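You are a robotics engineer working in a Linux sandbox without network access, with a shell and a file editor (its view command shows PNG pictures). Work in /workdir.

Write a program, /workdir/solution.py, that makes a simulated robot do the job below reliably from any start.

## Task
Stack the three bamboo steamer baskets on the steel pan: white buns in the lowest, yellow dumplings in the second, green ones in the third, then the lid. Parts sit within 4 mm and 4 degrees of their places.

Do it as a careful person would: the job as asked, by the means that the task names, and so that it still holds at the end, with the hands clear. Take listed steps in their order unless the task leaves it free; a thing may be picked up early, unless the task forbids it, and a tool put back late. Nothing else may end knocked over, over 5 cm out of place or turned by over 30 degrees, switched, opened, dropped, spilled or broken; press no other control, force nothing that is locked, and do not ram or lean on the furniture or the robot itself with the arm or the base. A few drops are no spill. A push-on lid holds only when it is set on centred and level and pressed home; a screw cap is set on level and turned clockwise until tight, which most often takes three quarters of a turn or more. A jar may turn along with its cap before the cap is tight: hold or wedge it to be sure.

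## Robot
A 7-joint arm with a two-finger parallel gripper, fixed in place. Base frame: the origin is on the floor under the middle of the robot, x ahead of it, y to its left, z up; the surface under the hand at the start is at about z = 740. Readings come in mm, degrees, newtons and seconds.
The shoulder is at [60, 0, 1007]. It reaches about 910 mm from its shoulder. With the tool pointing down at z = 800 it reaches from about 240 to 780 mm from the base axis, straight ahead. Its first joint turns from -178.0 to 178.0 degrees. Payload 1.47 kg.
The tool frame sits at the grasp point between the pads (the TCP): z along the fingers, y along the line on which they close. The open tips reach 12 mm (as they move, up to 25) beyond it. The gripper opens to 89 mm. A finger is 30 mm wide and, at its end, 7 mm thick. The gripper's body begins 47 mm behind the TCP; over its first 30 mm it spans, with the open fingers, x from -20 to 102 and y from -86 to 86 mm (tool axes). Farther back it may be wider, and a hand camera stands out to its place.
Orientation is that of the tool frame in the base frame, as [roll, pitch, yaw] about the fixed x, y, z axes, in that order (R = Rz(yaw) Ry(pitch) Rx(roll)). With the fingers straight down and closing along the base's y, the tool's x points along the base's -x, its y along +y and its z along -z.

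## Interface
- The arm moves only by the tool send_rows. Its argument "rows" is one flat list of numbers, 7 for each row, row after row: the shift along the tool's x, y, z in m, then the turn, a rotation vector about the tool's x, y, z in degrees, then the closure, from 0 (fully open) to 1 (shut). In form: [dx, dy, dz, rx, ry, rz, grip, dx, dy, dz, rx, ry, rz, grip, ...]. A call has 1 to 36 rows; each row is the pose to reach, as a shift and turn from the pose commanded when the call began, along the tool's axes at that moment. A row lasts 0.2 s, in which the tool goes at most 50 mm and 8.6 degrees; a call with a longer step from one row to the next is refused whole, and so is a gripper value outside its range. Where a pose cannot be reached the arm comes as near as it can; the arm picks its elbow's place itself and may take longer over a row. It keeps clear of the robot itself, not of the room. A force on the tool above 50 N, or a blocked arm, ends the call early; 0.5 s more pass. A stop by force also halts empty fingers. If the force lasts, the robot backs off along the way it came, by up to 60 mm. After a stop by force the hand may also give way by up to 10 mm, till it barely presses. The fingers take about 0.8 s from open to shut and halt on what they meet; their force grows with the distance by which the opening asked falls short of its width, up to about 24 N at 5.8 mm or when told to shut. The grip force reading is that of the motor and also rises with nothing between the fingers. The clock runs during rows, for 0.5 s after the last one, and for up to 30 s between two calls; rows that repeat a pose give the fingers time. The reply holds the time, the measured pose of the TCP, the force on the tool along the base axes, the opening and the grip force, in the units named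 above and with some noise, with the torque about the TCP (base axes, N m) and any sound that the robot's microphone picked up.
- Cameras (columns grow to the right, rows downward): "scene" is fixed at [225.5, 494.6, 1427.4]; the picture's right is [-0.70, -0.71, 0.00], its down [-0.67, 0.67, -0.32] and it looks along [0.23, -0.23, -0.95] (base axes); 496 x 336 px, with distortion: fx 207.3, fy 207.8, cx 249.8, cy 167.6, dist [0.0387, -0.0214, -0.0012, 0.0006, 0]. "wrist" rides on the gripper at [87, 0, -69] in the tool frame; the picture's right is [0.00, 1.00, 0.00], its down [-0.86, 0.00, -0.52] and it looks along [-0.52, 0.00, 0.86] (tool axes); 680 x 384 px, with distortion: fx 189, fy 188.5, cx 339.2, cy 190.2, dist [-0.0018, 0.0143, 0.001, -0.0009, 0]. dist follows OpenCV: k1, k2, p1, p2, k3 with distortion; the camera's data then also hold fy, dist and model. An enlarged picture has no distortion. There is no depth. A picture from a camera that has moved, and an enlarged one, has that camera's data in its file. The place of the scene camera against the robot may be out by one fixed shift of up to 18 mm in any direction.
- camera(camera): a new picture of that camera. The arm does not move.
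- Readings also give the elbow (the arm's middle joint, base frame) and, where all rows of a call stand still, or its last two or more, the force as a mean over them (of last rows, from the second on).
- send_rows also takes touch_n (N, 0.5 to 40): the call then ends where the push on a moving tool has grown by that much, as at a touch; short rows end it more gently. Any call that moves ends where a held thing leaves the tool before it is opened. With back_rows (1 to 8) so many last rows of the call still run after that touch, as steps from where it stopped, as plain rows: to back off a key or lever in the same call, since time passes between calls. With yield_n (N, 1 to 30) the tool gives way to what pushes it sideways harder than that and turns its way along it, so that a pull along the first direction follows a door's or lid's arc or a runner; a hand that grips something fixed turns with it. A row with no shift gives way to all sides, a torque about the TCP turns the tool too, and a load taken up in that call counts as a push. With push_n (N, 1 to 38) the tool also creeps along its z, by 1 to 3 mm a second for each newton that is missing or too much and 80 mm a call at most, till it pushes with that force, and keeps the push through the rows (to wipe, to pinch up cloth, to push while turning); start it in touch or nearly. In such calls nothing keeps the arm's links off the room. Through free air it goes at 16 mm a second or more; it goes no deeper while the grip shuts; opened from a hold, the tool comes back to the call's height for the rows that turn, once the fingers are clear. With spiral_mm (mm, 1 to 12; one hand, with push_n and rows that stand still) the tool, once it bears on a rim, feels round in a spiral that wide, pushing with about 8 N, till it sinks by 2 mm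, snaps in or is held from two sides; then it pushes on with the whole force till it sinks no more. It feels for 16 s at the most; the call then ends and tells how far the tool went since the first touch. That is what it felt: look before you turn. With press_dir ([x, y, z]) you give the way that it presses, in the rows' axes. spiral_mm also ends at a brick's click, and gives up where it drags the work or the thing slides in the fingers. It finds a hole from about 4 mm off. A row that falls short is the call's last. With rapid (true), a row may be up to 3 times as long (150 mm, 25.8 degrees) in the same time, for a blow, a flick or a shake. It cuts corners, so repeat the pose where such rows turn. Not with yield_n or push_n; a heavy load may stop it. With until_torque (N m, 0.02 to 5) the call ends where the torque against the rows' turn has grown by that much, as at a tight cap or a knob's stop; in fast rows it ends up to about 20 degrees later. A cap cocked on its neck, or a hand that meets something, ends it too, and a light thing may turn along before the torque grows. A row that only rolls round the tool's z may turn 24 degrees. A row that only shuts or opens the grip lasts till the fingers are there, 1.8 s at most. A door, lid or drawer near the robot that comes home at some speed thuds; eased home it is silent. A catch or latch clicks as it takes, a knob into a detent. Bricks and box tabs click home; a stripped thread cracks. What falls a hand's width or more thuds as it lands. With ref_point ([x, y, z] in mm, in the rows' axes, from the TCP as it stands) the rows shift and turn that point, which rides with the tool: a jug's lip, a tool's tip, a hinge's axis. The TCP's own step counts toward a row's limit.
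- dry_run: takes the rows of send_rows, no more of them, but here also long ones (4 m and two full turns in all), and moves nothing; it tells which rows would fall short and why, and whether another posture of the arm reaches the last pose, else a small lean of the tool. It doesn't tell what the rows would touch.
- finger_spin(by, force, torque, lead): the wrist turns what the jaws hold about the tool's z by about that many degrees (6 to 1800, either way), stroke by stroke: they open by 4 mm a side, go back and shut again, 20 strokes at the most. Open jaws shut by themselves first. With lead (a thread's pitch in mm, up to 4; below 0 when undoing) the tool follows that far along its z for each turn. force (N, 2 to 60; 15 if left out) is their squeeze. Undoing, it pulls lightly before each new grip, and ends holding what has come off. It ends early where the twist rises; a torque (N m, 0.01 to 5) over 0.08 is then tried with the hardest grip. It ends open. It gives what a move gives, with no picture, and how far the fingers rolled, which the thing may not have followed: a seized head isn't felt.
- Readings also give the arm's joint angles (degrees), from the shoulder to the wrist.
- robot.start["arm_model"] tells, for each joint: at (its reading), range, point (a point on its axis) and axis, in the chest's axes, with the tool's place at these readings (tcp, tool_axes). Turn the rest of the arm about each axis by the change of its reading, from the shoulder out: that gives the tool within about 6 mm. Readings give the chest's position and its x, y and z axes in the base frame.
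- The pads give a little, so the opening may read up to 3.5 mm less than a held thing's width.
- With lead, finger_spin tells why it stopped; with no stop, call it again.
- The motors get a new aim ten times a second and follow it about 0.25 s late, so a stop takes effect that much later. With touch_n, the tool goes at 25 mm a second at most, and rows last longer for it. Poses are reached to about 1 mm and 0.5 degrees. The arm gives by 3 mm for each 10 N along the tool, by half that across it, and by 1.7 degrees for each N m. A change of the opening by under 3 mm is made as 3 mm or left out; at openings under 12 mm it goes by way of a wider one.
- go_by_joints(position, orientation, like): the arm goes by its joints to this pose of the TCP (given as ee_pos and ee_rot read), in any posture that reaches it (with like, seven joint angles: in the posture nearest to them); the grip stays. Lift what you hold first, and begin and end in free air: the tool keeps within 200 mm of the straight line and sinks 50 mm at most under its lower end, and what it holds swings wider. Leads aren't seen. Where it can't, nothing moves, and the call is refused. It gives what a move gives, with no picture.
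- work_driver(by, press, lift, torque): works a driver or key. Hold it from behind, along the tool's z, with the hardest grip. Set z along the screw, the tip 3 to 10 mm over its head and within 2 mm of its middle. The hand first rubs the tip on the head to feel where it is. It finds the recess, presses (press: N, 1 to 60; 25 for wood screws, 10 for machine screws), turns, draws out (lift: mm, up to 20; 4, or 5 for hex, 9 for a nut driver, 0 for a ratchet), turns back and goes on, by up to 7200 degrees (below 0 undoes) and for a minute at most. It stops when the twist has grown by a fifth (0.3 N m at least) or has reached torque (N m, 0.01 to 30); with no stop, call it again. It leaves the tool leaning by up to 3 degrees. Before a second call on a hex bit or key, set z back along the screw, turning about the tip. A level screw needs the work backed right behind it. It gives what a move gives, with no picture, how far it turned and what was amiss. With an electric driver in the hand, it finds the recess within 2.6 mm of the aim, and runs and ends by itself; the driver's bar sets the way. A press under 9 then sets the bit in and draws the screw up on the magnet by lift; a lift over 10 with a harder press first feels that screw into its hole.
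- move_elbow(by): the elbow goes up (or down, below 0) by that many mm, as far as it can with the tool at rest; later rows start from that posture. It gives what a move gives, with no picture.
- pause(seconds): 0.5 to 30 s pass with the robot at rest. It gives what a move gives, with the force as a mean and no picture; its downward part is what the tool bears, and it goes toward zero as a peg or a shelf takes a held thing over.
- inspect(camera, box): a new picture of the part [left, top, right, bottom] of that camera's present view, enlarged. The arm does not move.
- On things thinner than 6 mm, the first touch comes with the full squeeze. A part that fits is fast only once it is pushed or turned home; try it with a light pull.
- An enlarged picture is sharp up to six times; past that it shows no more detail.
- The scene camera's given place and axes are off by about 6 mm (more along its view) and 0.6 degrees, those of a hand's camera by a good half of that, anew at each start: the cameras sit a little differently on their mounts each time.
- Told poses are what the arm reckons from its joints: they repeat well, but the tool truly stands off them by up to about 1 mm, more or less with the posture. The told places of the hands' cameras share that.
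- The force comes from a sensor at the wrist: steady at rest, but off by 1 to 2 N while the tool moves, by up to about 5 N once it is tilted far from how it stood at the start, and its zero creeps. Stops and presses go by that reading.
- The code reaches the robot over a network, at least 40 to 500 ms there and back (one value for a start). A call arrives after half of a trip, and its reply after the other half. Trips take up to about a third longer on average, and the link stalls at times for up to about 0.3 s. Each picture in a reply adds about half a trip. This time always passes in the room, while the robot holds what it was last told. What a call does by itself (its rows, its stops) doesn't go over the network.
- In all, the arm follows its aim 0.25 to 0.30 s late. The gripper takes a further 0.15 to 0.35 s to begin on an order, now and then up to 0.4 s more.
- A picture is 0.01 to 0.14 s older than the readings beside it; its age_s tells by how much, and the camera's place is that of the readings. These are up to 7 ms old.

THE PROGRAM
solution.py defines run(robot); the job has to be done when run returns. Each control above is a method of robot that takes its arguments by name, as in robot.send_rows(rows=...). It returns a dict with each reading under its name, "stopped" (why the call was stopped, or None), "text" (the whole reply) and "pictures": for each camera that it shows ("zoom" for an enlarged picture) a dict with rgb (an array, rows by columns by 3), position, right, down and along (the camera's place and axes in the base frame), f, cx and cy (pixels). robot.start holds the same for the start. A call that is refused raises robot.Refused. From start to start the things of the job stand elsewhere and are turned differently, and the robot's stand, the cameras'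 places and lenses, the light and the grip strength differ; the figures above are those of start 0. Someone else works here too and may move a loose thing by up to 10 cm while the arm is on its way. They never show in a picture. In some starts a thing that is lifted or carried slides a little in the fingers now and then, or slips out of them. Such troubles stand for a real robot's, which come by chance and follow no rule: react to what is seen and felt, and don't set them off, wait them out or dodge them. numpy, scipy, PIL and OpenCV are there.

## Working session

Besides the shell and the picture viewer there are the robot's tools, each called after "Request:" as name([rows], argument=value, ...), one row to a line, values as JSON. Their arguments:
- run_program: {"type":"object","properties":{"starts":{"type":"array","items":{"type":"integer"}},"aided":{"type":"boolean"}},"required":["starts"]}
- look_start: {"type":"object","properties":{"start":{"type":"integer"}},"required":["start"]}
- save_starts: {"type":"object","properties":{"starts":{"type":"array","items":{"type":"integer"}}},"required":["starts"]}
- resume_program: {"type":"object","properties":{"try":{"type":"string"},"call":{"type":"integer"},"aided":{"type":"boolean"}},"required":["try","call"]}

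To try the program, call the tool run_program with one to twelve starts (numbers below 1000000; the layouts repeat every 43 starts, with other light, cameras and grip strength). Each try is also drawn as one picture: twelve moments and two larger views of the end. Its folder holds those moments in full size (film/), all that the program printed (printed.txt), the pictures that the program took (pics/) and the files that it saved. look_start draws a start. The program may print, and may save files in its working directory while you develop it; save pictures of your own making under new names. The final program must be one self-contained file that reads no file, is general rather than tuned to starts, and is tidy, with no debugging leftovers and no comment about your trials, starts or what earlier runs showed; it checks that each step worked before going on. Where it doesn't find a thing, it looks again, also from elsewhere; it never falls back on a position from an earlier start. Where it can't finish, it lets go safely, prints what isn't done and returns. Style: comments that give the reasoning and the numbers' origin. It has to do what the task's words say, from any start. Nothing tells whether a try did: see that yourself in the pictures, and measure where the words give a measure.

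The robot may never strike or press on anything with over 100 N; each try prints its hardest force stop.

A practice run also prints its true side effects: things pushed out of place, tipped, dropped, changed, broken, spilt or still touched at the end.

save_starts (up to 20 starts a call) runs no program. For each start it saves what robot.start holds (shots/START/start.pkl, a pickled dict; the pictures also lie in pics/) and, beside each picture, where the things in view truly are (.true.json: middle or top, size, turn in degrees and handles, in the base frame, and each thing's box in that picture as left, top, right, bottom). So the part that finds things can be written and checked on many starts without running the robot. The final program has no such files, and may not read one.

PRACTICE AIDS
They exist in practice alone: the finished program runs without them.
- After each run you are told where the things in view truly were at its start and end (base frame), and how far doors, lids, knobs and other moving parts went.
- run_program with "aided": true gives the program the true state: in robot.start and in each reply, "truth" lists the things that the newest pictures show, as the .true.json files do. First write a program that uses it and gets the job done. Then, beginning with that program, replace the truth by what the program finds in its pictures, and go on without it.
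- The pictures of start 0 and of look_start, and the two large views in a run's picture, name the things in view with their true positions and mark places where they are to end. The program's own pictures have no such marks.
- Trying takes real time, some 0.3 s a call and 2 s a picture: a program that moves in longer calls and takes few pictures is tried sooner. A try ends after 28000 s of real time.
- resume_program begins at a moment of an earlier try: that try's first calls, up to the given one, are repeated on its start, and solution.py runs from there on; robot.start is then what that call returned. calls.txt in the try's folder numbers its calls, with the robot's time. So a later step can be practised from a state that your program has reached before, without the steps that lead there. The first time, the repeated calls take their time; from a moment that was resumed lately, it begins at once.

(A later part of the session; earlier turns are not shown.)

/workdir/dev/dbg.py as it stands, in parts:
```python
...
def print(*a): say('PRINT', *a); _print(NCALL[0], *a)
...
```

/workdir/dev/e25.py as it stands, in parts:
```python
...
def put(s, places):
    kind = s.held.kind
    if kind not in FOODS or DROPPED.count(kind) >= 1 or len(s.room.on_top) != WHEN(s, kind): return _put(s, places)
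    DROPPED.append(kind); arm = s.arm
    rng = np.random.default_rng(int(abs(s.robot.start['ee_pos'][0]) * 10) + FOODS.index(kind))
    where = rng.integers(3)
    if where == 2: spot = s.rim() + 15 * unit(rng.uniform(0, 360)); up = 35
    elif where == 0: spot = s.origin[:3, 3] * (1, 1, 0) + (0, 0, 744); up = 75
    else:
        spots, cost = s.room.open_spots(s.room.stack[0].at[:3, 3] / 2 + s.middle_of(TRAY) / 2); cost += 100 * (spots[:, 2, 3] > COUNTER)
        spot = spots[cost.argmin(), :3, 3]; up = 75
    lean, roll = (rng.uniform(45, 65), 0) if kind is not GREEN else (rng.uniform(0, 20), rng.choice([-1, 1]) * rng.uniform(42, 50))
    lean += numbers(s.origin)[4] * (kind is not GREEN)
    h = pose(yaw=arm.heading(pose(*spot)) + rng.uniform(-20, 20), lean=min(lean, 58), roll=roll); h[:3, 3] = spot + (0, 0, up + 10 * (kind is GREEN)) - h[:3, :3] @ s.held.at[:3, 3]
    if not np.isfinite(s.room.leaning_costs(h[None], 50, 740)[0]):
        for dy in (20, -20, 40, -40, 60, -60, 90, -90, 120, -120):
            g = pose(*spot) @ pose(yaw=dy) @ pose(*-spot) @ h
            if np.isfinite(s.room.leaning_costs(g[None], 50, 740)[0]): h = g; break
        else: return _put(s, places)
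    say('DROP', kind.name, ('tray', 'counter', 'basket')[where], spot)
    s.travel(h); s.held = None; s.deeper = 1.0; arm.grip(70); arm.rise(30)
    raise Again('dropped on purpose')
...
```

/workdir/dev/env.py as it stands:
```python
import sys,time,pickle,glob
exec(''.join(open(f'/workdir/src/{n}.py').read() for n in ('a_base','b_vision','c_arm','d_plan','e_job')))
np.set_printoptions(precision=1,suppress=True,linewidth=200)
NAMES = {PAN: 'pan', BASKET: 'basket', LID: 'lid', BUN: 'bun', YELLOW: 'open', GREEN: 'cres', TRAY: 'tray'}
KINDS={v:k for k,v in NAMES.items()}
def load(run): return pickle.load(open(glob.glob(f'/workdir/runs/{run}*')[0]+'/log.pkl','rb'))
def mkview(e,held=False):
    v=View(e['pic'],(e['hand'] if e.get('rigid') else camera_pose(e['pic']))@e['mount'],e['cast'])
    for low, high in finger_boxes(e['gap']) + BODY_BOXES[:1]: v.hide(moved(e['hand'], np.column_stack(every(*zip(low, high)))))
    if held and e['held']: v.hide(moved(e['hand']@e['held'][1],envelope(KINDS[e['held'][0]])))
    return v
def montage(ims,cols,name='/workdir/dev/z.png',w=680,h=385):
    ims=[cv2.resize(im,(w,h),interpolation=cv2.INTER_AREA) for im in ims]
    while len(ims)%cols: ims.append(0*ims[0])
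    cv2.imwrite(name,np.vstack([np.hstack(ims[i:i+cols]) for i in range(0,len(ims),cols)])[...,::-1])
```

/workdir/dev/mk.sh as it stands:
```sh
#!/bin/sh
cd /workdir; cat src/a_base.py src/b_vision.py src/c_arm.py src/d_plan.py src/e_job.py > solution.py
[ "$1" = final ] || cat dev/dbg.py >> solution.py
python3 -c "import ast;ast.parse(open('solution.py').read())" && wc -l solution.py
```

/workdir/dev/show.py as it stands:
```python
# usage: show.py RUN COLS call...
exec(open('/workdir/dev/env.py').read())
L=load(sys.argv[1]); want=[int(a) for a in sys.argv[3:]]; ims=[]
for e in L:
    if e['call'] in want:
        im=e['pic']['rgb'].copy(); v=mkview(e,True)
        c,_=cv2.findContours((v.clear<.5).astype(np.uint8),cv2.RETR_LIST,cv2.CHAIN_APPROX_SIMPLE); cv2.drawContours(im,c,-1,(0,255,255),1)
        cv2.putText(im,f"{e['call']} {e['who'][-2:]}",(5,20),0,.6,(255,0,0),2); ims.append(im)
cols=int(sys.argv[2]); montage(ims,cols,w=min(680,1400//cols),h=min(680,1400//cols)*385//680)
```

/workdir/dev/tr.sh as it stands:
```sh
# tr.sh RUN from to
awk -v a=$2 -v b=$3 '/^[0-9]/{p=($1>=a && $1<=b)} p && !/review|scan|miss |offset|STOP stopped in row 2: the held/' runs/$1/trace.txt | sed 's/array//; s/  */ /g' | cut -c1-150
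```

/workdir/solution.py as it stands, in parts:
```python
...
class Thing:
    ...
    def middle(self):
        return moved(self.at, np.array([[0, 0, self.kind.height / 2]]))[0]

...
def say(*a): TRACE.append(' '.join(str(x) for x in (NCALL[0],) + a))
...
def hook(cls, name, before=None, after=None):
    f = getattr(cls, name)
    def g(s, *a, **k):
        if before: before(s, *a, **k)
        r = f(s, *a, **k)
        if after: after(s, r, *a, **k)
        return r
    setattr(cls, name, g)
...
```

```bash
cd /workdir && sed 's/where = rng.integers(3)/where = rng.integers(3) * 0 + 2/' dev/e25.py > dev/e28.py && sh dev/mk.sh && cat dev/e28.py >> solution.py && cat >> solution.py <<'E'
hook(Job, 'loosen', before=lambda s, t: say('LOOSEN', t.middle()))
E
cat dev/sum.sh
```

```text
1815 solution.py
for d in $(ls -d runs/$1*); do echo "== $d: $(grep -E ' cal ' $d/trace.txt | tail -1 | cut -d' ' -f8-15)"; grep -E "STOP|BLOCKED|HOME|examine|TEXT" $d/trace.txt | cut -c1-200; done
```

Request:
run_program(starts=[19,53,54,55,56], aided=true)

```text
start 19: the program ran to its end; ended at 843 s after 405 calls; force stops 0; side effects: none; picture: runs/063_start19/film.png
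truly, at the start (base frame, mm): steel steamer pan middle [454.0, 419.0, 767.0], turned -7.0 degrees; bamboo basket middle [442.0, 164.0, 768.0], turned -39.0 degrees; pork bun middle [227.0, 675.0, 759.0], turned -39.0 degrees; pork bun middle [336.0, 616.0, 759.0], turned -27.0 degrees; pork bun middle [261.0, 608.0, 759.0], turned -15.0 degrees; bamboo basket middle [582.0, 282.0, 768.0], turned -25.0 degrees; open dumpling middle [189.0, 605.0, 760.0], turned -39.0 degrees; open dumpling middle [298.0, 546.0, 760.0], turned -27.0 degrees; open dumpling middle [156.0, 549.0, 760.0], turned -15.0 degrees; open dumpling middle [225.0, 543.0, 760.0], turned -3.0 degrees; bamboo basket middle [606.0, 40.0, 768.0], turned 29.0 degrees; crescent dumpling middle [255.0, 482.0, 758.0], turned -39.0 degrees; crescent dumpling middle [139.0, 479.0, 758.0], turned -27.0 degrees; crescent dumpling middle [212.0, 435.0, 758.0], turned -15.0 degrees; woven steamer lid middle [308.0, 310.0, 766.0], turned 138.0 degrees; blue dim sum tray middle [231.0, 553.0, 746.0], turned -29.0 degrees
truly, at the end (base frame, mm): steel steamer pan middle [454.0, 419.0, 767.0], turned -7.0 degrees; bamboo basket middle [442.0, 164.0, 768.0], turned -39.0 degrees; pork bun middle [428.0, 438.0, 812.0], turned -46.0 degrees; pork bun middle [455.0, 383.0, 812.0], turned -127.0 degrees; pork bun middle [415.0, 398.0, 818.0], turned -22.0 degrees; bamboo basket middle [453.0, 419.0, 814.0], turned -6.0 degrees; open dumpling middle [189.0, 605.0, 760.0], turned -39.0 degrees; open dumpling middle [298.0, 546.0, 760.0], turned -27.0 degrees; open dumpling middle [156.0, 549.0, 760.0], turned -15.0 degrees; open dumpling middle [225.0, 543.0, 760.0], turned -3.0 degrees; bamboo basket middle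 [606.0, 40.0, 768.0], turned 29.0 degrees; crescent dumpling middle [255.0, 482.0, 758.0], turned -39.0 degrees; crescent dumpling middle [139.0, 479.0, 758.0], turned -27.0 degrees; crescent dumpling middle [212.0, 435.0, 758.0], turned -15.0 degrees; woven steamer lid middle [308.0, 310.0, 766.0], turned 138.0 degrees; dim sum leaflet middle [618.0, 616.0, 873.0], turned -45.0 degrees
148 white bun: dropped on purpose; trying again
162 Drawing a white bun into the open.
185 white bun: the fingers met something on the way down; trying again
196 Drawing a white bun into the open.
219 white bun: the fingers met something on the way down; trying again
230 Drawing a white bun into the open.
254 white bun: the fingers met something on the way down; trying again
266 Drawing a white bun into the open.
290 white bun: the fingers met something on the way down; trying again
302 Drawing a white bun into the open.
325 white bun: the fingers met something on the way down; trying again
336 Drawing a white bun into the open.
359 white bun: the fingers met something on the way down; trying again
370 Drawing a white bun into the open.
393 white bun: the fingers met something on the way down; trying again
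404 Stopped: the white bun does not get into its place. Not done: white bun, basket, yellow dumpling, basket, green dumpling, lid.
calls 405 pics 122 real 496 cpu 153

start 53: the program ran to its end; ended at 1353 s after 669 calls; force stops 0; side effects: none; picture: runs/063_start53/film.png
truly, at the start (base frame, mm): steel steamer pan middle [454.0, 489.0, 767.0], turned -7.0 degrees; bamboo basket middle [442.0, 242.0, 768.0], turned -43.0 degrees; pork bun middle [236.0, 734.0, 759.0], turned -41.0 degrees; pork bun middle [342.0, 670.0, 759.0], turned -29.0 degrees; pork bun middle [266.0, 665.0, 759.0], turned -17.0 degrees; bamboo basket middle [607.0, 372.0, 768.0], turned -19.0 degrees; open dumpling middle [194.0, 665.0, 760.0], turned -41.0 degrees; open dumpling middle [301.0, 601.0, 760.0], turned -29.0 degrees; open dumpling middle [159.0, 611.0, 760.0], turned -17.0 degrees; open dumpling middle [228.0, 602.0, 760.0], turned -5.0 degrees; bamboo basket middle [687.0, 187.0, 768.0], turned -135.0 degrees; crescent dumpling middle [255.0, 540.0, 758.0], turned -41.0 degrees; crescent dumpling middle [140.0, 542.0, 758.0], turned -29.0 degrees; crescent dumpling middle [211.0, 494.0, 758.0], turned -17.0 degrees; woven steamer lid middle [317.0, 352.0, 766.0], turned 135.0 degrees; red gift box right front ear middle [-82.0, 720.0, 741.0], turned to -0.0 degrees (shut 90.0, open 0.0)
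truly, at the end (base frame, mm): steel steamer pan middle [454.0, 489.0, 767.0], turned -7.0 degrees; bamboo basket middle [455.0, 490.0, 912.0], turned -7.0 degrees; bamboo basket middle [453.0, 490.0, 814.0], turned -6.0 degrees; bamboo basket middle [453.0, 490.0, 863.0], turned 172.0 degrees; woven steamer lid middle [455.0, 490.0, 959.0], turned 172.0 degrees; dim sum leaflet middle [679.0, 622.0, 873.0], turned -46.0 degrees; blue dim sum tray middle [234.0, 612.0, 746.0], turned -31.0 degrees
truly, parts that move: red gift box right front ear turns from 90 (shut) to 0 (open) degrees: -0 at the start, -0 to -0 on the way, -0 at the end
131 white bun: dropped on purpose; trying again
219 yellow dumpling: dropped on purpose; trying again
239 Standing a yellow dumpling on a free spot first.
265 Standing a yellow dumpling on a free spot first.
318 Standing a yellow dumpling on a free spot first.
476 green dumpling: dropped on purpose; trying again
503 Standing a green dumpling on a free spot first.
539 Standing a green dumpling on a free spot first.
560 green dumpling: it is no longer where it was; trying again
669 Done: the steamer is stacked and closed.
calls 669 pics 175 real 622 cpu 64

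start 54: the program ran to its end; ended at 907 s after 455 calls; force stops 0; side effects: none; picture: runs/063_start54/film.png
truly, at the start (base frame, mm): steel steamer pan middle [383.0, 419.0, 767.0], turned -7.0 degrees; bamboo basket middle [375.0, 164.0, 768.0], turned -44.0 degrees; pork bun middle [226.0, 660.0, 759.0], turned -68.0 degrees; pork bun middle [292.0, 556.0, 759.0], turned -56.0 degrees; pork bun middle [223.0, 585.0, 759.0], turned -44.0 degrees; bamboo basket middle [532.0, 270.0, 768.0], turned -13.0 degrees; open dumpling middle [158.0, 617.0, 760.0], turned -68.0 degrees; open dumpling middle [225.0, 513.0, 760.0], turned -56.0 degrees; open dumpling middle [102.0, 584.0, 760.0], turned -44.0 degrees; open dumpling middle [160.0, 545.0, 760.0], turned -32.0 degrees; bamboo basket middle [629.0, 105.0, 768.0], turned -49.0 degrees; crescent dumpling middle [157.0, 478.0, 758.0], turned -68.0 degrees; crescent dumpling middle [54.0, 531.0, 758.0], turned -56.0 degrees; crescent dumpling middle [97.0, 457.0, 758.0], turned -44.0 degrees; woven steamer lid middle [246.0, 280.0, 766.0], turned 134.0 degrees; dim sum leaflet middle [564.0, 567.0, 873.0], turned -46.0 degrees
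truly, at the end (base frame, mm): steel steamer pan middle [383.0, 419.0, 767.0], turned -7.0 degrees; bamboo basket middle [383.0, 419.0, 912.0], turned -7.0 degrees; bamboo basket middle [384.0, 419.0, 863.0], turned -7.0 degrees; bamboo basket middle [383.0, 420.0, 814.0], turned -7.0 degrees; woven steamer lid middle [384.0, 419.0, 959.0], turned 173.0 degrees; dim sum leaflet middle [564.0, 567.0, 873.0], turned -46.0 degrees; blue dim sum tray middle [170.0, 552.0, 746.0], turned -58.0 degrees
83 white bun: dropped on purpose; trying again
128 white bun: it is no longer where it was; trying again
210 yellow dumpling: dropped on purpose; trying again
354 green dumpling: dropped on purpose; trying again
373 Standing a green dumpling on a free spot first.
455 Done: the steamer is stacked and closed.
calls 455 pics 125 real 423 cpu 43

start 55: the program ran to its end; ended at 570 s after 333 calls; force stops 0; side effects: ds bun1 on the floor; picture: runs/063_start55/film.png
truly, at the start (base frame, mm): steel steamer pan middle [525.0, 419.0, 767.0], turned -7.0 degrees; bamboo basket middle [528.0, 175.0, 768.0], turned -45.0 degrees; pork bun middle [342.0, 617.0, 759.0], turned -66.0 degrees; pork bun middle [412.0, 515.0, 759.0], turned -54.0 degrees; pork bun middle [342.0, 542.0, 759.0], turned -42.0 degrees; bamboo basket middle [663.0, 288.0, 768.0], turned -20.0 degrees; open dumpling middle [276.0, 572.0, 760.0], turned -66.0 degrees; open dumpling middle [346.0, 470.0, 760.0], turned -54.0 degrees; open dumpling middle [221.0, 537.0, 760.0], turned -42.0 degrees; open dumpling middle [280.0, 500.0, 760.0], turned -30.0 degrees; bamboo basket middle [707.0, 112.0, 768.0], turned 8.0 degrees; crescent dumpling middle [279.0, 433.0, 758.0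], turned -66.0 degrees; crescent dumpling middle [175.0, 483.0, 758.0], turned -54.0 degrees; crescent dumpling middle [219.0, 410.0, 758.0], turned -42.0 degrees; woven steamer lid middle [412.0, 280.0, 766.0], turned 136.0 degrees; red gift box right inner wall middle [95.0, 661.0, 741.0], turned to 0.0 degrees (shut 90.0, open 0.0)
truly, at the end (base frame, mm): steel steamer pan middle [525.0, 419.0, 767.0], turned -7.0 degrees; bamboo basket middle [528.0, 175.0, 768.0], turned -45.0 degrees; pork bun middle [521.0, 386.0, 812.0], turned 77.0 degrees; pork bun middle [179.0, 507.0, 16.0], turned 48.0 degrees; pork bun middle [500.0, 438.0, 812.0], turned -170.0 degrees; bamboo basket middle [525.0, 418.0, 814.0], turned -7.0 degrees; open dumpling middle [276.0, 572.0, 760.0], turned -66.0 degrees; open dumpling middle [346.0, 470.0, 760.0], turned -54.0 degrees; open dumpling middle [221.0, 537.0, 760.0], turned -42.0 degrees; open dumpling middle [280.0, 500.0, 760.0], turned -30.0 degrees; bamboo basket middle [707.0, 112.0, 768.0], turned 8.0 degrees; crescent dumpling middle [279.0, 433.0, 758.0], turned -66.0 degrees; crescent dumpling middle [175.0, 483.0, 758.0], turned -54.0 degrees; crescent dumpling middle [233.0, 437.0, 758.0], turned -46.0 degrees; woven steamer lid middle [412.0, 280.0, 766.0], turned 136.0 degrees
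truly, parts that move: red gift box right inner wall turns from 90 (shut) to 0 (open) degrees: 0 at the start, 0 to 0 on the way, 0 at the end; red gift box right front ear turns from 90 (shut) to 0 (open) degrees: -0 at the start, -0 to -0 on the way, -0 at the end
116 white bun: dropped on purpose; trying again
142 Standing a white bun on a free spot first.
332 Stopped: no white bun is to be seen. Not done: white bun, basket, yellow dumpling, basket, green dumpling, lid.
calls 333 pics 125 real 314 cpu 63

start 56: the program ran to its end; ended at 1692 s after 1137 calls; force stops 0; side effects: none; picture: runs/063_start56/film.png
truly, at the start (base frame, mm): steel steamer pan middle [525.0, 419.0, 767.0], turned -7.0 degrees; bamboo basket middle [542.0, 151.0, 768.0], turned -47.0 degrees; pork bun middle [364.0, 636.0, 759.0], turned -61.0 degrees; pork bun middle [442.0, 540.0, 759.0], turned -49.0 degrees; pork bun middle [370.0, 561.0, 759.0], turned -37.0 degrees; bamboo basket middle [663.0, 288.0, 768.0], turned -20.0 degrees; open dumpling middle [302.0, 586.0, 760.0], turned -61.0 degrees; open dumpling middle [380.0, 490.0, 760.0], turned -49.0 degrees; open dumpling middle [250.0, 546.0, 760.0], turned -37.0 degrees; open dumpling middle [313.0, 514.0, 760.0], turned -25.0 degrees; bamboo basket middle [702.0, 45.0, 768.0], turned 17.0 degrees; crescent dumpling middle [317.0, 447.0, 758.0], turned -61.0 degrees; crescent dumpling middle [209.0, 488.0, 758.0], turned -49.0 degrees; crescent dumpling middle [259.0, 419.0, 758.0], turned -37.0 degrees; woven steamer lid middle [386.0, 285.0, 766.0], turned 134.0 degrees; blue dim sum tray middle [322.0, 522.0, 746.0], turned -51.0 degrees
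truly, at the end (base frame, mm): steel steamer pan middle [532.0, 412.0, 767.0], turned -7.0 degrees; bamboo basket middle [542.0, 151.0, 768.0], turned -47.0 degrees; pork bun middle [525.0, 380.0, 812.0], turned 103.0 degrees; pork bun middle [508.0, 442.0, 812.0], turned 120.0 degrees; pork bun middle [486.0, 406.0, 818.0], turned -52.0 degrees; bamboo basket middle [532.0, 413.0, 814.0], turned -18.0 degrees; open dumpling middle [302.0, 586.0, 760.0], turned -61.0 degrees; open dumpling middle [380.0, 490.0, 760.0], turned -49.0 degrees; open dumpling middle [250.0, 546.0, 760.0], turned -37.0 degrees; open dumpling middle [313.0, 514.0, 760.0], turned -25.0 degrees; bamboo basket middle [702.0, 45.0, 768.0], turned 17.0 degrees; crescent dumpling middle [317.0, 447.0, 758.0], turned -61.0 degrees; crescent dumpling middle [209.0, 488.0, 758.0], turned -49.0 degrees; crescent dumpling middle [259.0, 419.0, 758.0], turned -37.0 degrees; woven steamer lid middle [386.0, 285.0, 766.0], turned 134.0 degrees; blue dim sum tray middle [322.0, 522.0, 746.0], turned -51.0 degrees
143 white bun: dropped on purpose; trying again
179 white bun: it is not in the fingers; trying again
190 Drawing a white bun into the open.
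213 white bun: the fingers met something on the way down; trying again
224 Drawing a white bun into the open.
394 white bun: the fingers did not close on it; trying again
555 white bun: the fingers did not close on it; trying again
716 white bun: the fingers did not close on it; trying again
877 white bun: the fingers did not close on it; trying again
1038 white bun: the fingers did not close on it; trying again
1049 Drawing a white bun into the open.
1072 white bun: the fingers met something on the way down; trying again
1083 Drawing a white bun into the open.
1106 white bun: the fingers met something on the way down; trying again
1117 Drawing a white bun into the open.
1136 Stopped: the white bun does not get into its place. Not done: white bun, basket, yellow dumpling, basket, green dumpling, lid.
calls 1137 pics 113 real 1345 cpu 139
```

```bash
cd /workdir && ls runs | tail -6 && sh dev/tr.sh 063_start55 112 160 | grep -v HOME; echo; sh dev/tr.sh 063_start19 145 235 | grep -v HOME
```

```text
062_start53
063_start19
063_start53
063_start54
063_start55
063_start56
112 pinch True asked 41.5 41.0 1.3
112 took bun [406.7 516.1 771.4 165.5 -5.2 0.3] tw 109 st 540 gap 41.0 F 1.3 width 44.0
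112 DROP white bun basket [533.4 429.4 843. ]
115 NEW pork bun [557.0, 452.0, 820.0] yaw 154.0 tilt 76
116 PRINT white bun: dropped on purpose; trying again
127 examine [555.6 452.4 812.5] (([557.1, 451.5, 818.4]), 'err [ 0.1 -0.5 -1.6] yaw 0.0 tilt 83.9/76')
127 grip cost 31.5 
129 down short -1.0 [-0.2, -0.3, 0.3] [546.1 439.1 830.7 47.4 0.2 0.1] tw 5 st 582 xy 0.3
142 pinch True asked 41.8 42.5 1.1
142 took bun [546.1 439.2 830.9 47.4 0.2 0.1] tw 5 st 582 gap 42.5 F 1.1 width 44.0
142 PRINT Standing a white bun on a free spot first.
144 down short 0.4 [-0.7, -1.1, 0.1] [ 79.2 449.5 769.2 56.1 49.9 0.1] tw -31 st 260 xy 0.4
144 release tilt 34 err [ 0.4 0.3 -2.3] yaw 0.0 tilt 34.0/29
145 NEW pork bun [185.0, 509.0, 16.0] yaw 49.0 tilt 168
145 TEXT time_s: 275.8 | ee_pos: [79.3, 449.5, 769.6] | ee_rot: [-179.9, -49.9, 56.0] | force: [-0.8, -1.0, 0.4] | mean force: [-0.66, -1.07, 0.4] | w
146 NEW pork bun [179.0, 507.0, 16.0] yaw 48.0 tilt 148
159 examine [142.9 328.7 755.5] None

145 pinch True asked 41.8 42.5 0.7
145 took bun [259.4 609.8 772. 120. -5.1 -0.1] tw 48 st 580 gap 42.5 F 0.7 width 44.0
145 DROP white bun basket [438.4 420.1 843. ]
147 NEW pork bun [413.0, 399.0, 819.0] yaw -22.0 tilt 87
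148 PRINT white bun: dropped on purpose; trying again
162 examine [412. 401.7 812.5] (([412.5, 398.9, 818.1]), 'err [-0.5 -0.1 -0.9] yaw 0.0 tilt 87.3/87')
162 LOOSEN [412.5 398.9 818.1]
162 PRINT Drawing a white bun into the open.
164 down short -0.9 touch [0.3, -0.1, 0.0] [414.5 402. 863.9 89.8 0.2 -0.2] tw 41 st 470 xy 0.7
165 down short 0.5 [0.5, -0.4, 0.7] [414.6 402. 864.4 89.8 0.2 -0.2] tw 41 st 470 xy 0.1
166 down short 0.1 [0.0, -0.2, -0.2] [414.1 404.3 864.3 89.8 0.2 -0.2] tw 41 st 472 xy 0.5
167 down short -0.4 touch [0.1, -0.4, -0.2] [414.5 404.3 863.8 89.8 0.2 -0.2] tw 41 st 472 xy 0.2
168 down short 0.3 [0.2, -0.4, -0.3] [414.3 406.4 864.1 89.8 0.2 -0.2] tw 41 st 473 xy 0.2
169 down short -0.1 touch [0.3, -0.3, -0.4] [414.7 406.4 863.8 89.8 0.2 -0.2] tw 41 st 474 xy 0.3
170 down short 0.3 [0.2, 0.0, -0.1] [414.2 408.6 864.1 89.8 0.2 -0.2] tw 41 st 475 xy 0.5
181 examine [413. 401.4 812.5] (([414.2, 398.1, 818.1]), 'err [-0.8 0.1 0.1] yaw 0.0 tilt 87.6/87')
181 grip cost 115.3 BLOCKED
185 down short 31.1 touch [1.2, -1.0, 1.2] [415.6 397.4 869. 86.5 49.9 -0.1] tw 38 st 335 xy 0.3
185 PRINT white bun: the fingers met something on the way down; trying again
196 examine [414.1 401.5 812.5] (([414.2, 398.1, 818.2]), 'err [-0.8 0.1 0.2] yaw 0.0 tilt 87.3/87')
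196 LOOSEN [414.2 398.1 818.2]
196 PRINT Drawing a white bun into the open.
198 down short -1.2 touch [0.5, -0.4, -0.2] [415.7 402.1 863.7 30.2 0.1 -0.3] tw -18 st 472 xy 0.5
199 down short 0.2 [0.6, -0.5, -0.1] [415.7 402.1 863.9 30.2 0.1 -0.3] tw -18 st 472 xy 0.0
200 down short 0.1 [0.7, -0.2, -0.1] [415.3 404.5 863.9 30.2 0.1 -0.3] tw -19 st 474 xy 0.5
201 down short -0.2 touch [0.7, -0.3, 0.0] [415.4 404.7 863.7 30.2 0.1 -0.3] tw -19 st 474 xy 0.5
202 down short 0.1 [0.8, -0.6, -0.1] [414.2 406.5 863.8 30.2 0.2 -0.3] tw -19 st 474 xy 0.7
203 down short -0.3 touch [0.6, -0.5, -0.2] [414.3 406.8 863.4 30.2 0.1 -0.3] tw -19 st 475 xy 0.3
204 down short 0.6 [0.5, -0.2, 0.1] [414.4 407.9 864. 30.2 0.2 -0.3] tw -19 st 475 xy 1.0
215 examine [413. 400.9 812.5] (([414.2, 398.1, 818.1]), 'err [-0.8 0.1 0.1] yaw 0.0 tilt 87.7/87')
215 grip cost 118.1 BLOCKED
219 down short 33.0 touch [1.4, -0.6, 0.6] [416.5 402.7 869.2 86. 40.2 0.2] tw 38 st 355 xy 0.8
219 PRINT white bun: the fingers met something on the way down; trying again
230 examine [413.3 401.8 812.5] (([414.5, 398.3, 818.1]), 'err [-0.5 0.3 0.1] yaw 0.0 tilt 87.7/87')
230 LOOSEN [414.5 398.3 818.1]
230 PRINT Drawing a white bun into the open.
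232 down short -1.4 touch [0.7, -0.5, 0.0] [416.3 403.2 863.5 30. -0.3 -0.1] tw -19 st 475 xy 0.6
233 down short 0.3 [0.5, -0.3, 0.1] [416.4 403.3 863.8 30. -0.3 -0.1] tw -19 st 475 xy 0.1
234 down short 0.2 [0.7, -0.4, -0.1] [416.2 405.4 863.9 30. -0.3 -0.1] tw -19 st 477 xy 0.4
235 down short 0.0 touch [0.6, -0.4, 0.2] [416.3 405.6 863.8 30. -0.3 -0.1] tw -19 st 477 xy 0.4
```

```bash
cd /workdir && sh dev/tr.sh 063_start56 140 400 | grep -v HOME | awk '!/STOP/ || n++<4'; grep -n "thud\|sound" runs/063_start55/trace.txt | cut -c1-60,250-600 | head
```

```text
140 pinch True asked 41.5 41.4 0.8
140 took bun [370.1 563.4 771.5 90. -5. 0.1] tw 29 st 587 gap 41.4 F 0.8 width 44.0
140 DROP white bun basket [513.1 426.2 843. ]
142 NEW pork bun [513.0, 417.0, 834.0] yaw -97.0 tilt 37
143 PRINT white bun: dropped on purpose; trying again
146 grip cost 4.0 
148 down short -1.1 [-0.1, -0.2, -0.1] [510.6 418. 823.5 119.7 5. 0.1] tw 77 st 538 xy 0.6
177 pinch True asked 41.1 41.0 1.4
177 took bun [510.7 418. 824.1 119.7 5. 0.1] tw 77 st 538 gap 41.0 F 1.4 width 44.0
179 PRINT white bun: it is not in the fingers; trying again
180 NEW pork bun [504.0, 434.0, 948.0] yaw -75.0 tilt 41
181 NEW pork bun [483.0, 401.0, 821.0] yaw -29.0 tilt 73
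181 TEXT time_s: 348.0 | ee_pos: [475.3, 376.4, 1039.2] | ee_rot: [-179.8, -14.0, 41.9] | force: [0.0, -0.6, -0.6] | wrist_torque: [0.11, -0.01, 0.04]
190 examine [483.5 404.7 812.5] (([483.1, 400.3, 819.1]), 'err [ 0.1 -0.7 -1.9] yaw 0.0 tilt 74.1/73')
190 LOOSEN [483.1 400.3 819.1]
190 PRINT Drawing a white bun into the open.
192 down short 0.3 touch [0.2, -0.1, 0.3] [484.3 406.6 864.8 90. -0.1 0.1] tw 46 st 523 xy 0.7
193 down short 0.1 [0.3, -0.1, -0.1] [484.3 406.5 864.9 90. -0.1 0.1] tw 46 st 523 xy 0.1
194 down short 0.0 [0.2, -0.4, -0.1] [485.1 408.2 864.9 89.9 -0.1 0.1] tw 46 st 524 xy 0.4
195 down short -0.8 touch [0.3, -0.2, 0.3] [485.3 408.6 864.1 90. -0.1 0.1] tw 46 st 525 xy 0.4
196 down short 0.3 [0.4, -0.3, 0.1] [485.2 411. 864.4 90. -0.1 0.1] tw 46 st 526 xy 0.8
197 down short -0.4 touch [0.5, -0.4, -0.1] [486. 410.8 863.8 89.9 -0.1 0.1] tw 46 st 527 xy 0.5
198 NEW pork bun [483.0, 399.0, 819.0] yaw -27.0 tilt 79
198 down short 0.3 [0.5, -0.6, 0.2] [485.6 412.1 864.1 90. -0.1 0.1] tw 46 st 527 xy 1.1
209 examine [482.3 402.7 812.5] (([483.1, 399.4, 817.9]), 'err [ 0.1 0.4 -2.1] yaw 0.0 tilt 91.3/80')
209 grip cost 112.4 BLOCKED
213 down short 31.0 touch [0.4, -1.0, -0.2] [484.5 398.8 868.8 83.8 49.9 0.4] tw 41 st 389 xy 0.4
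213 PRINT white bun: the fingers met something on the way down; trying again
224 examine [483.3 402.4 812.5] (([483.1, 399.2, 817.9]), 'err [ 0.1 0.2 -1.1] yaw 0.0 tilt 90.8/81')
224 LOOSEN [483.1 399.2 817.9]
224 PRINT Drawing a white bun into the open.
226 down short -0.7 touch [0.4, -0.3, -0.3] [484.5 404. 864.4 75.2 -0.1 -0.1] tw 32 st 521 xy 0.7
227 down short 0.2 [0.4, -0.3, -0.4] [484.6 404. 864.6 75.2 -0.1 -0.1] tw 32 st 521 xy 0.1
228 down short 0.0 [0.3, -0.2, -0.3] [484.8 406.3 864.5 75.2 -0.1 -0.1] tw 31 st 522 xy 0.4
229 down short -0.3 touch [0.3, -0.1, -0.5] [485.1 406.4 864.2 75.2 -0.1 -0.1] tw 32 st 523 xy 0.5
230 down short 0.3 [0.2, -0.3, -0.4] [484.7 407.5 864.5 75.2 -0.1 -0.1] tw 31 st 523 xy 1.0
231 NEW pork bun [483.0, 398.0, 819.0] yaw -22.0 tilt 84
231 down short -0.8 touch [0.4, -0.5, -0.4] [485.1 407.8 863.6 75.2 -0.2 -0.1] tw 31 st 524 xy 0.2
232 down short 0.8 [0.3, -0.7, -0.2] [484.1 410. 864.4 75.2 -0.1 -0.1] tw 31 st 524 xy 1.0
243 examine [483.3 402.8 812.5] (([483.5, 397.5, 818. ]), 'err [ 0.5 -0.5 -1. ] yaw 0.0 tilt 89.5/85')
243 grip cost 102.9 BLOCKED
246 down short -1.7 [0.3, -0.6, -0.2] [484.7 403.7 836.8 -78.2 -29.9 -0.3] tw -122 st 459 xy 0.2
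288 NEW pork bun [485.0, 402.0, 818.0] yaw -21.0 tilt 87
331 NEW pork bun [482.0, 405.0, 818.0] yaw -26.0 tilt 87
380 NEW pork bun [481.0, 409.0, 819.0] yaw -38.0 tilt 87
393 pinch False asked 52.9 53.2 0.1
394 PRINT white bun: the fingers did not close on it; trying again
52:145 TEXT time_s: 275.8 | ee_pos: [79.3, 449.5, 769.6] | e4.7, 4.4, 145.2, -123.1, 37.2, 157.1] | elbow: [51.1, 125.0, 1277.1] | joints allow a turn about the tool's z of: [20.0, -340.0] | chest position: [0.0, 0.2, 1006.8] | chest axes: [[1.0, 0.0, 0.0], [0.0, 1.0, 0.0], [0.0, 0.0, 1.0]] | heard: thud
```

```bash
cd /workdir && awk '/^[0-9]/{p=($1>=243 && $1<=300)} p' runs/063_start56/trace.txt | cut -c1-220 | head -20; grep "NEW steel\|NEW bamboo" runs/063_start56/trace.txt | cut -c1-120; sed -n 247,256p runs/063_start56/calls.txt | cut -c1-200; ls runs/063_start56 runs/063_start56/film | head -30
```

```text
243 examine [483.3 402.8 812.5] (array([483.5, 397.5, 818. ]), 'err [ 0.5 -0.5 -1. ] yaw 0.0 tilt 89.5/85')
243 review bun top err [-0.5 -0.2  0.5] yaw -0.5 tilt 0.0/0 
     miss bun 2.8 rad 1.5 tan -1.1 dz 0.0 turn 0.0 pan 1.0 err [0.4 0.  0.5] yaw 0.0 tilt 0.0/0 
     miss bun 4.7 rad 2.6 tan 2.7 dz 0.0 turn 0.0 pan 1.0 err [-0.5  0.1  0.5] yaw 0.0 tilt 0.0/0 
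     miss bun 28.1 rad -6.8 tan 26.3 dz 20.8 turn 0.0 pan 1.0 err [ 0.5 -0.5 -1. ] yaw 0.0 tilt 89.5/85
243 grip cost 102.9 BLOCKED
246   down short -1.7  [0.3, -0.6, -0.2] [484.7 403.7 836.8 -78.2 -29.9  -0.3] tw -122 st 459 xy 0.2
288 NEW pork bun [485.0, 402.0, 818.0] yaw -21.0 tilt 87
452 NEW steel steamer pan [529.0, 418.0, 767.0] yaw -7.0 tilt 0
760 NEW steel steamer pan [531.0, 414.0, 767.0] yaw -7.0 tilt 0
247 494.5 s send_rows
248 495.6 s send_rows
249 496.8 s send_rows
250 497.9 s send_rows
251 499.0 s send_rows
252 500.1 s send_rows
253 501.2 s send_rows
254 502.3 s send_rows
255 503.4 s send_rows
256 504.5 s send_rows
runs/063_start56:
calls.txt
film
film.png
joints.npy
log.pkl
pics
printed.txt
solution.py
trace.txt

runs/063_start56/film:
00_0s.png
01_48s.png
02_97s.png
03_165s.png
04_257s.png
05_396s.png
06_607s.png
07_749s.png
08_921s.png
09_1135s.png
10_1396s.png
11_1692s.png
```

```bash
cd /workdir && python3 dev/show.py 063_start56 2 145 150 178 183 184 185 186 187 && python3 - <<'E'
import pickle
L=pickle.load(open('/workdir/runs/063_start56/log.pkl','rb')); print([(e['call'],e['who'][-2:]) for e in L if 140<e['call']<192])
E
```

```text
[(146, ['review', 'view']), (179, ['g', 'check_hold']), (182, ['review', 'view']), (184, ['examine', 'view']), (186, ['examine', 'view']), (188, ['examine', 'view']), (190, ['examine', 'view'])]
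```

```bash
cd /workdir && python3 dev/show.py 063_start56 2 146 179 182 184
```

```text
(no output)
```

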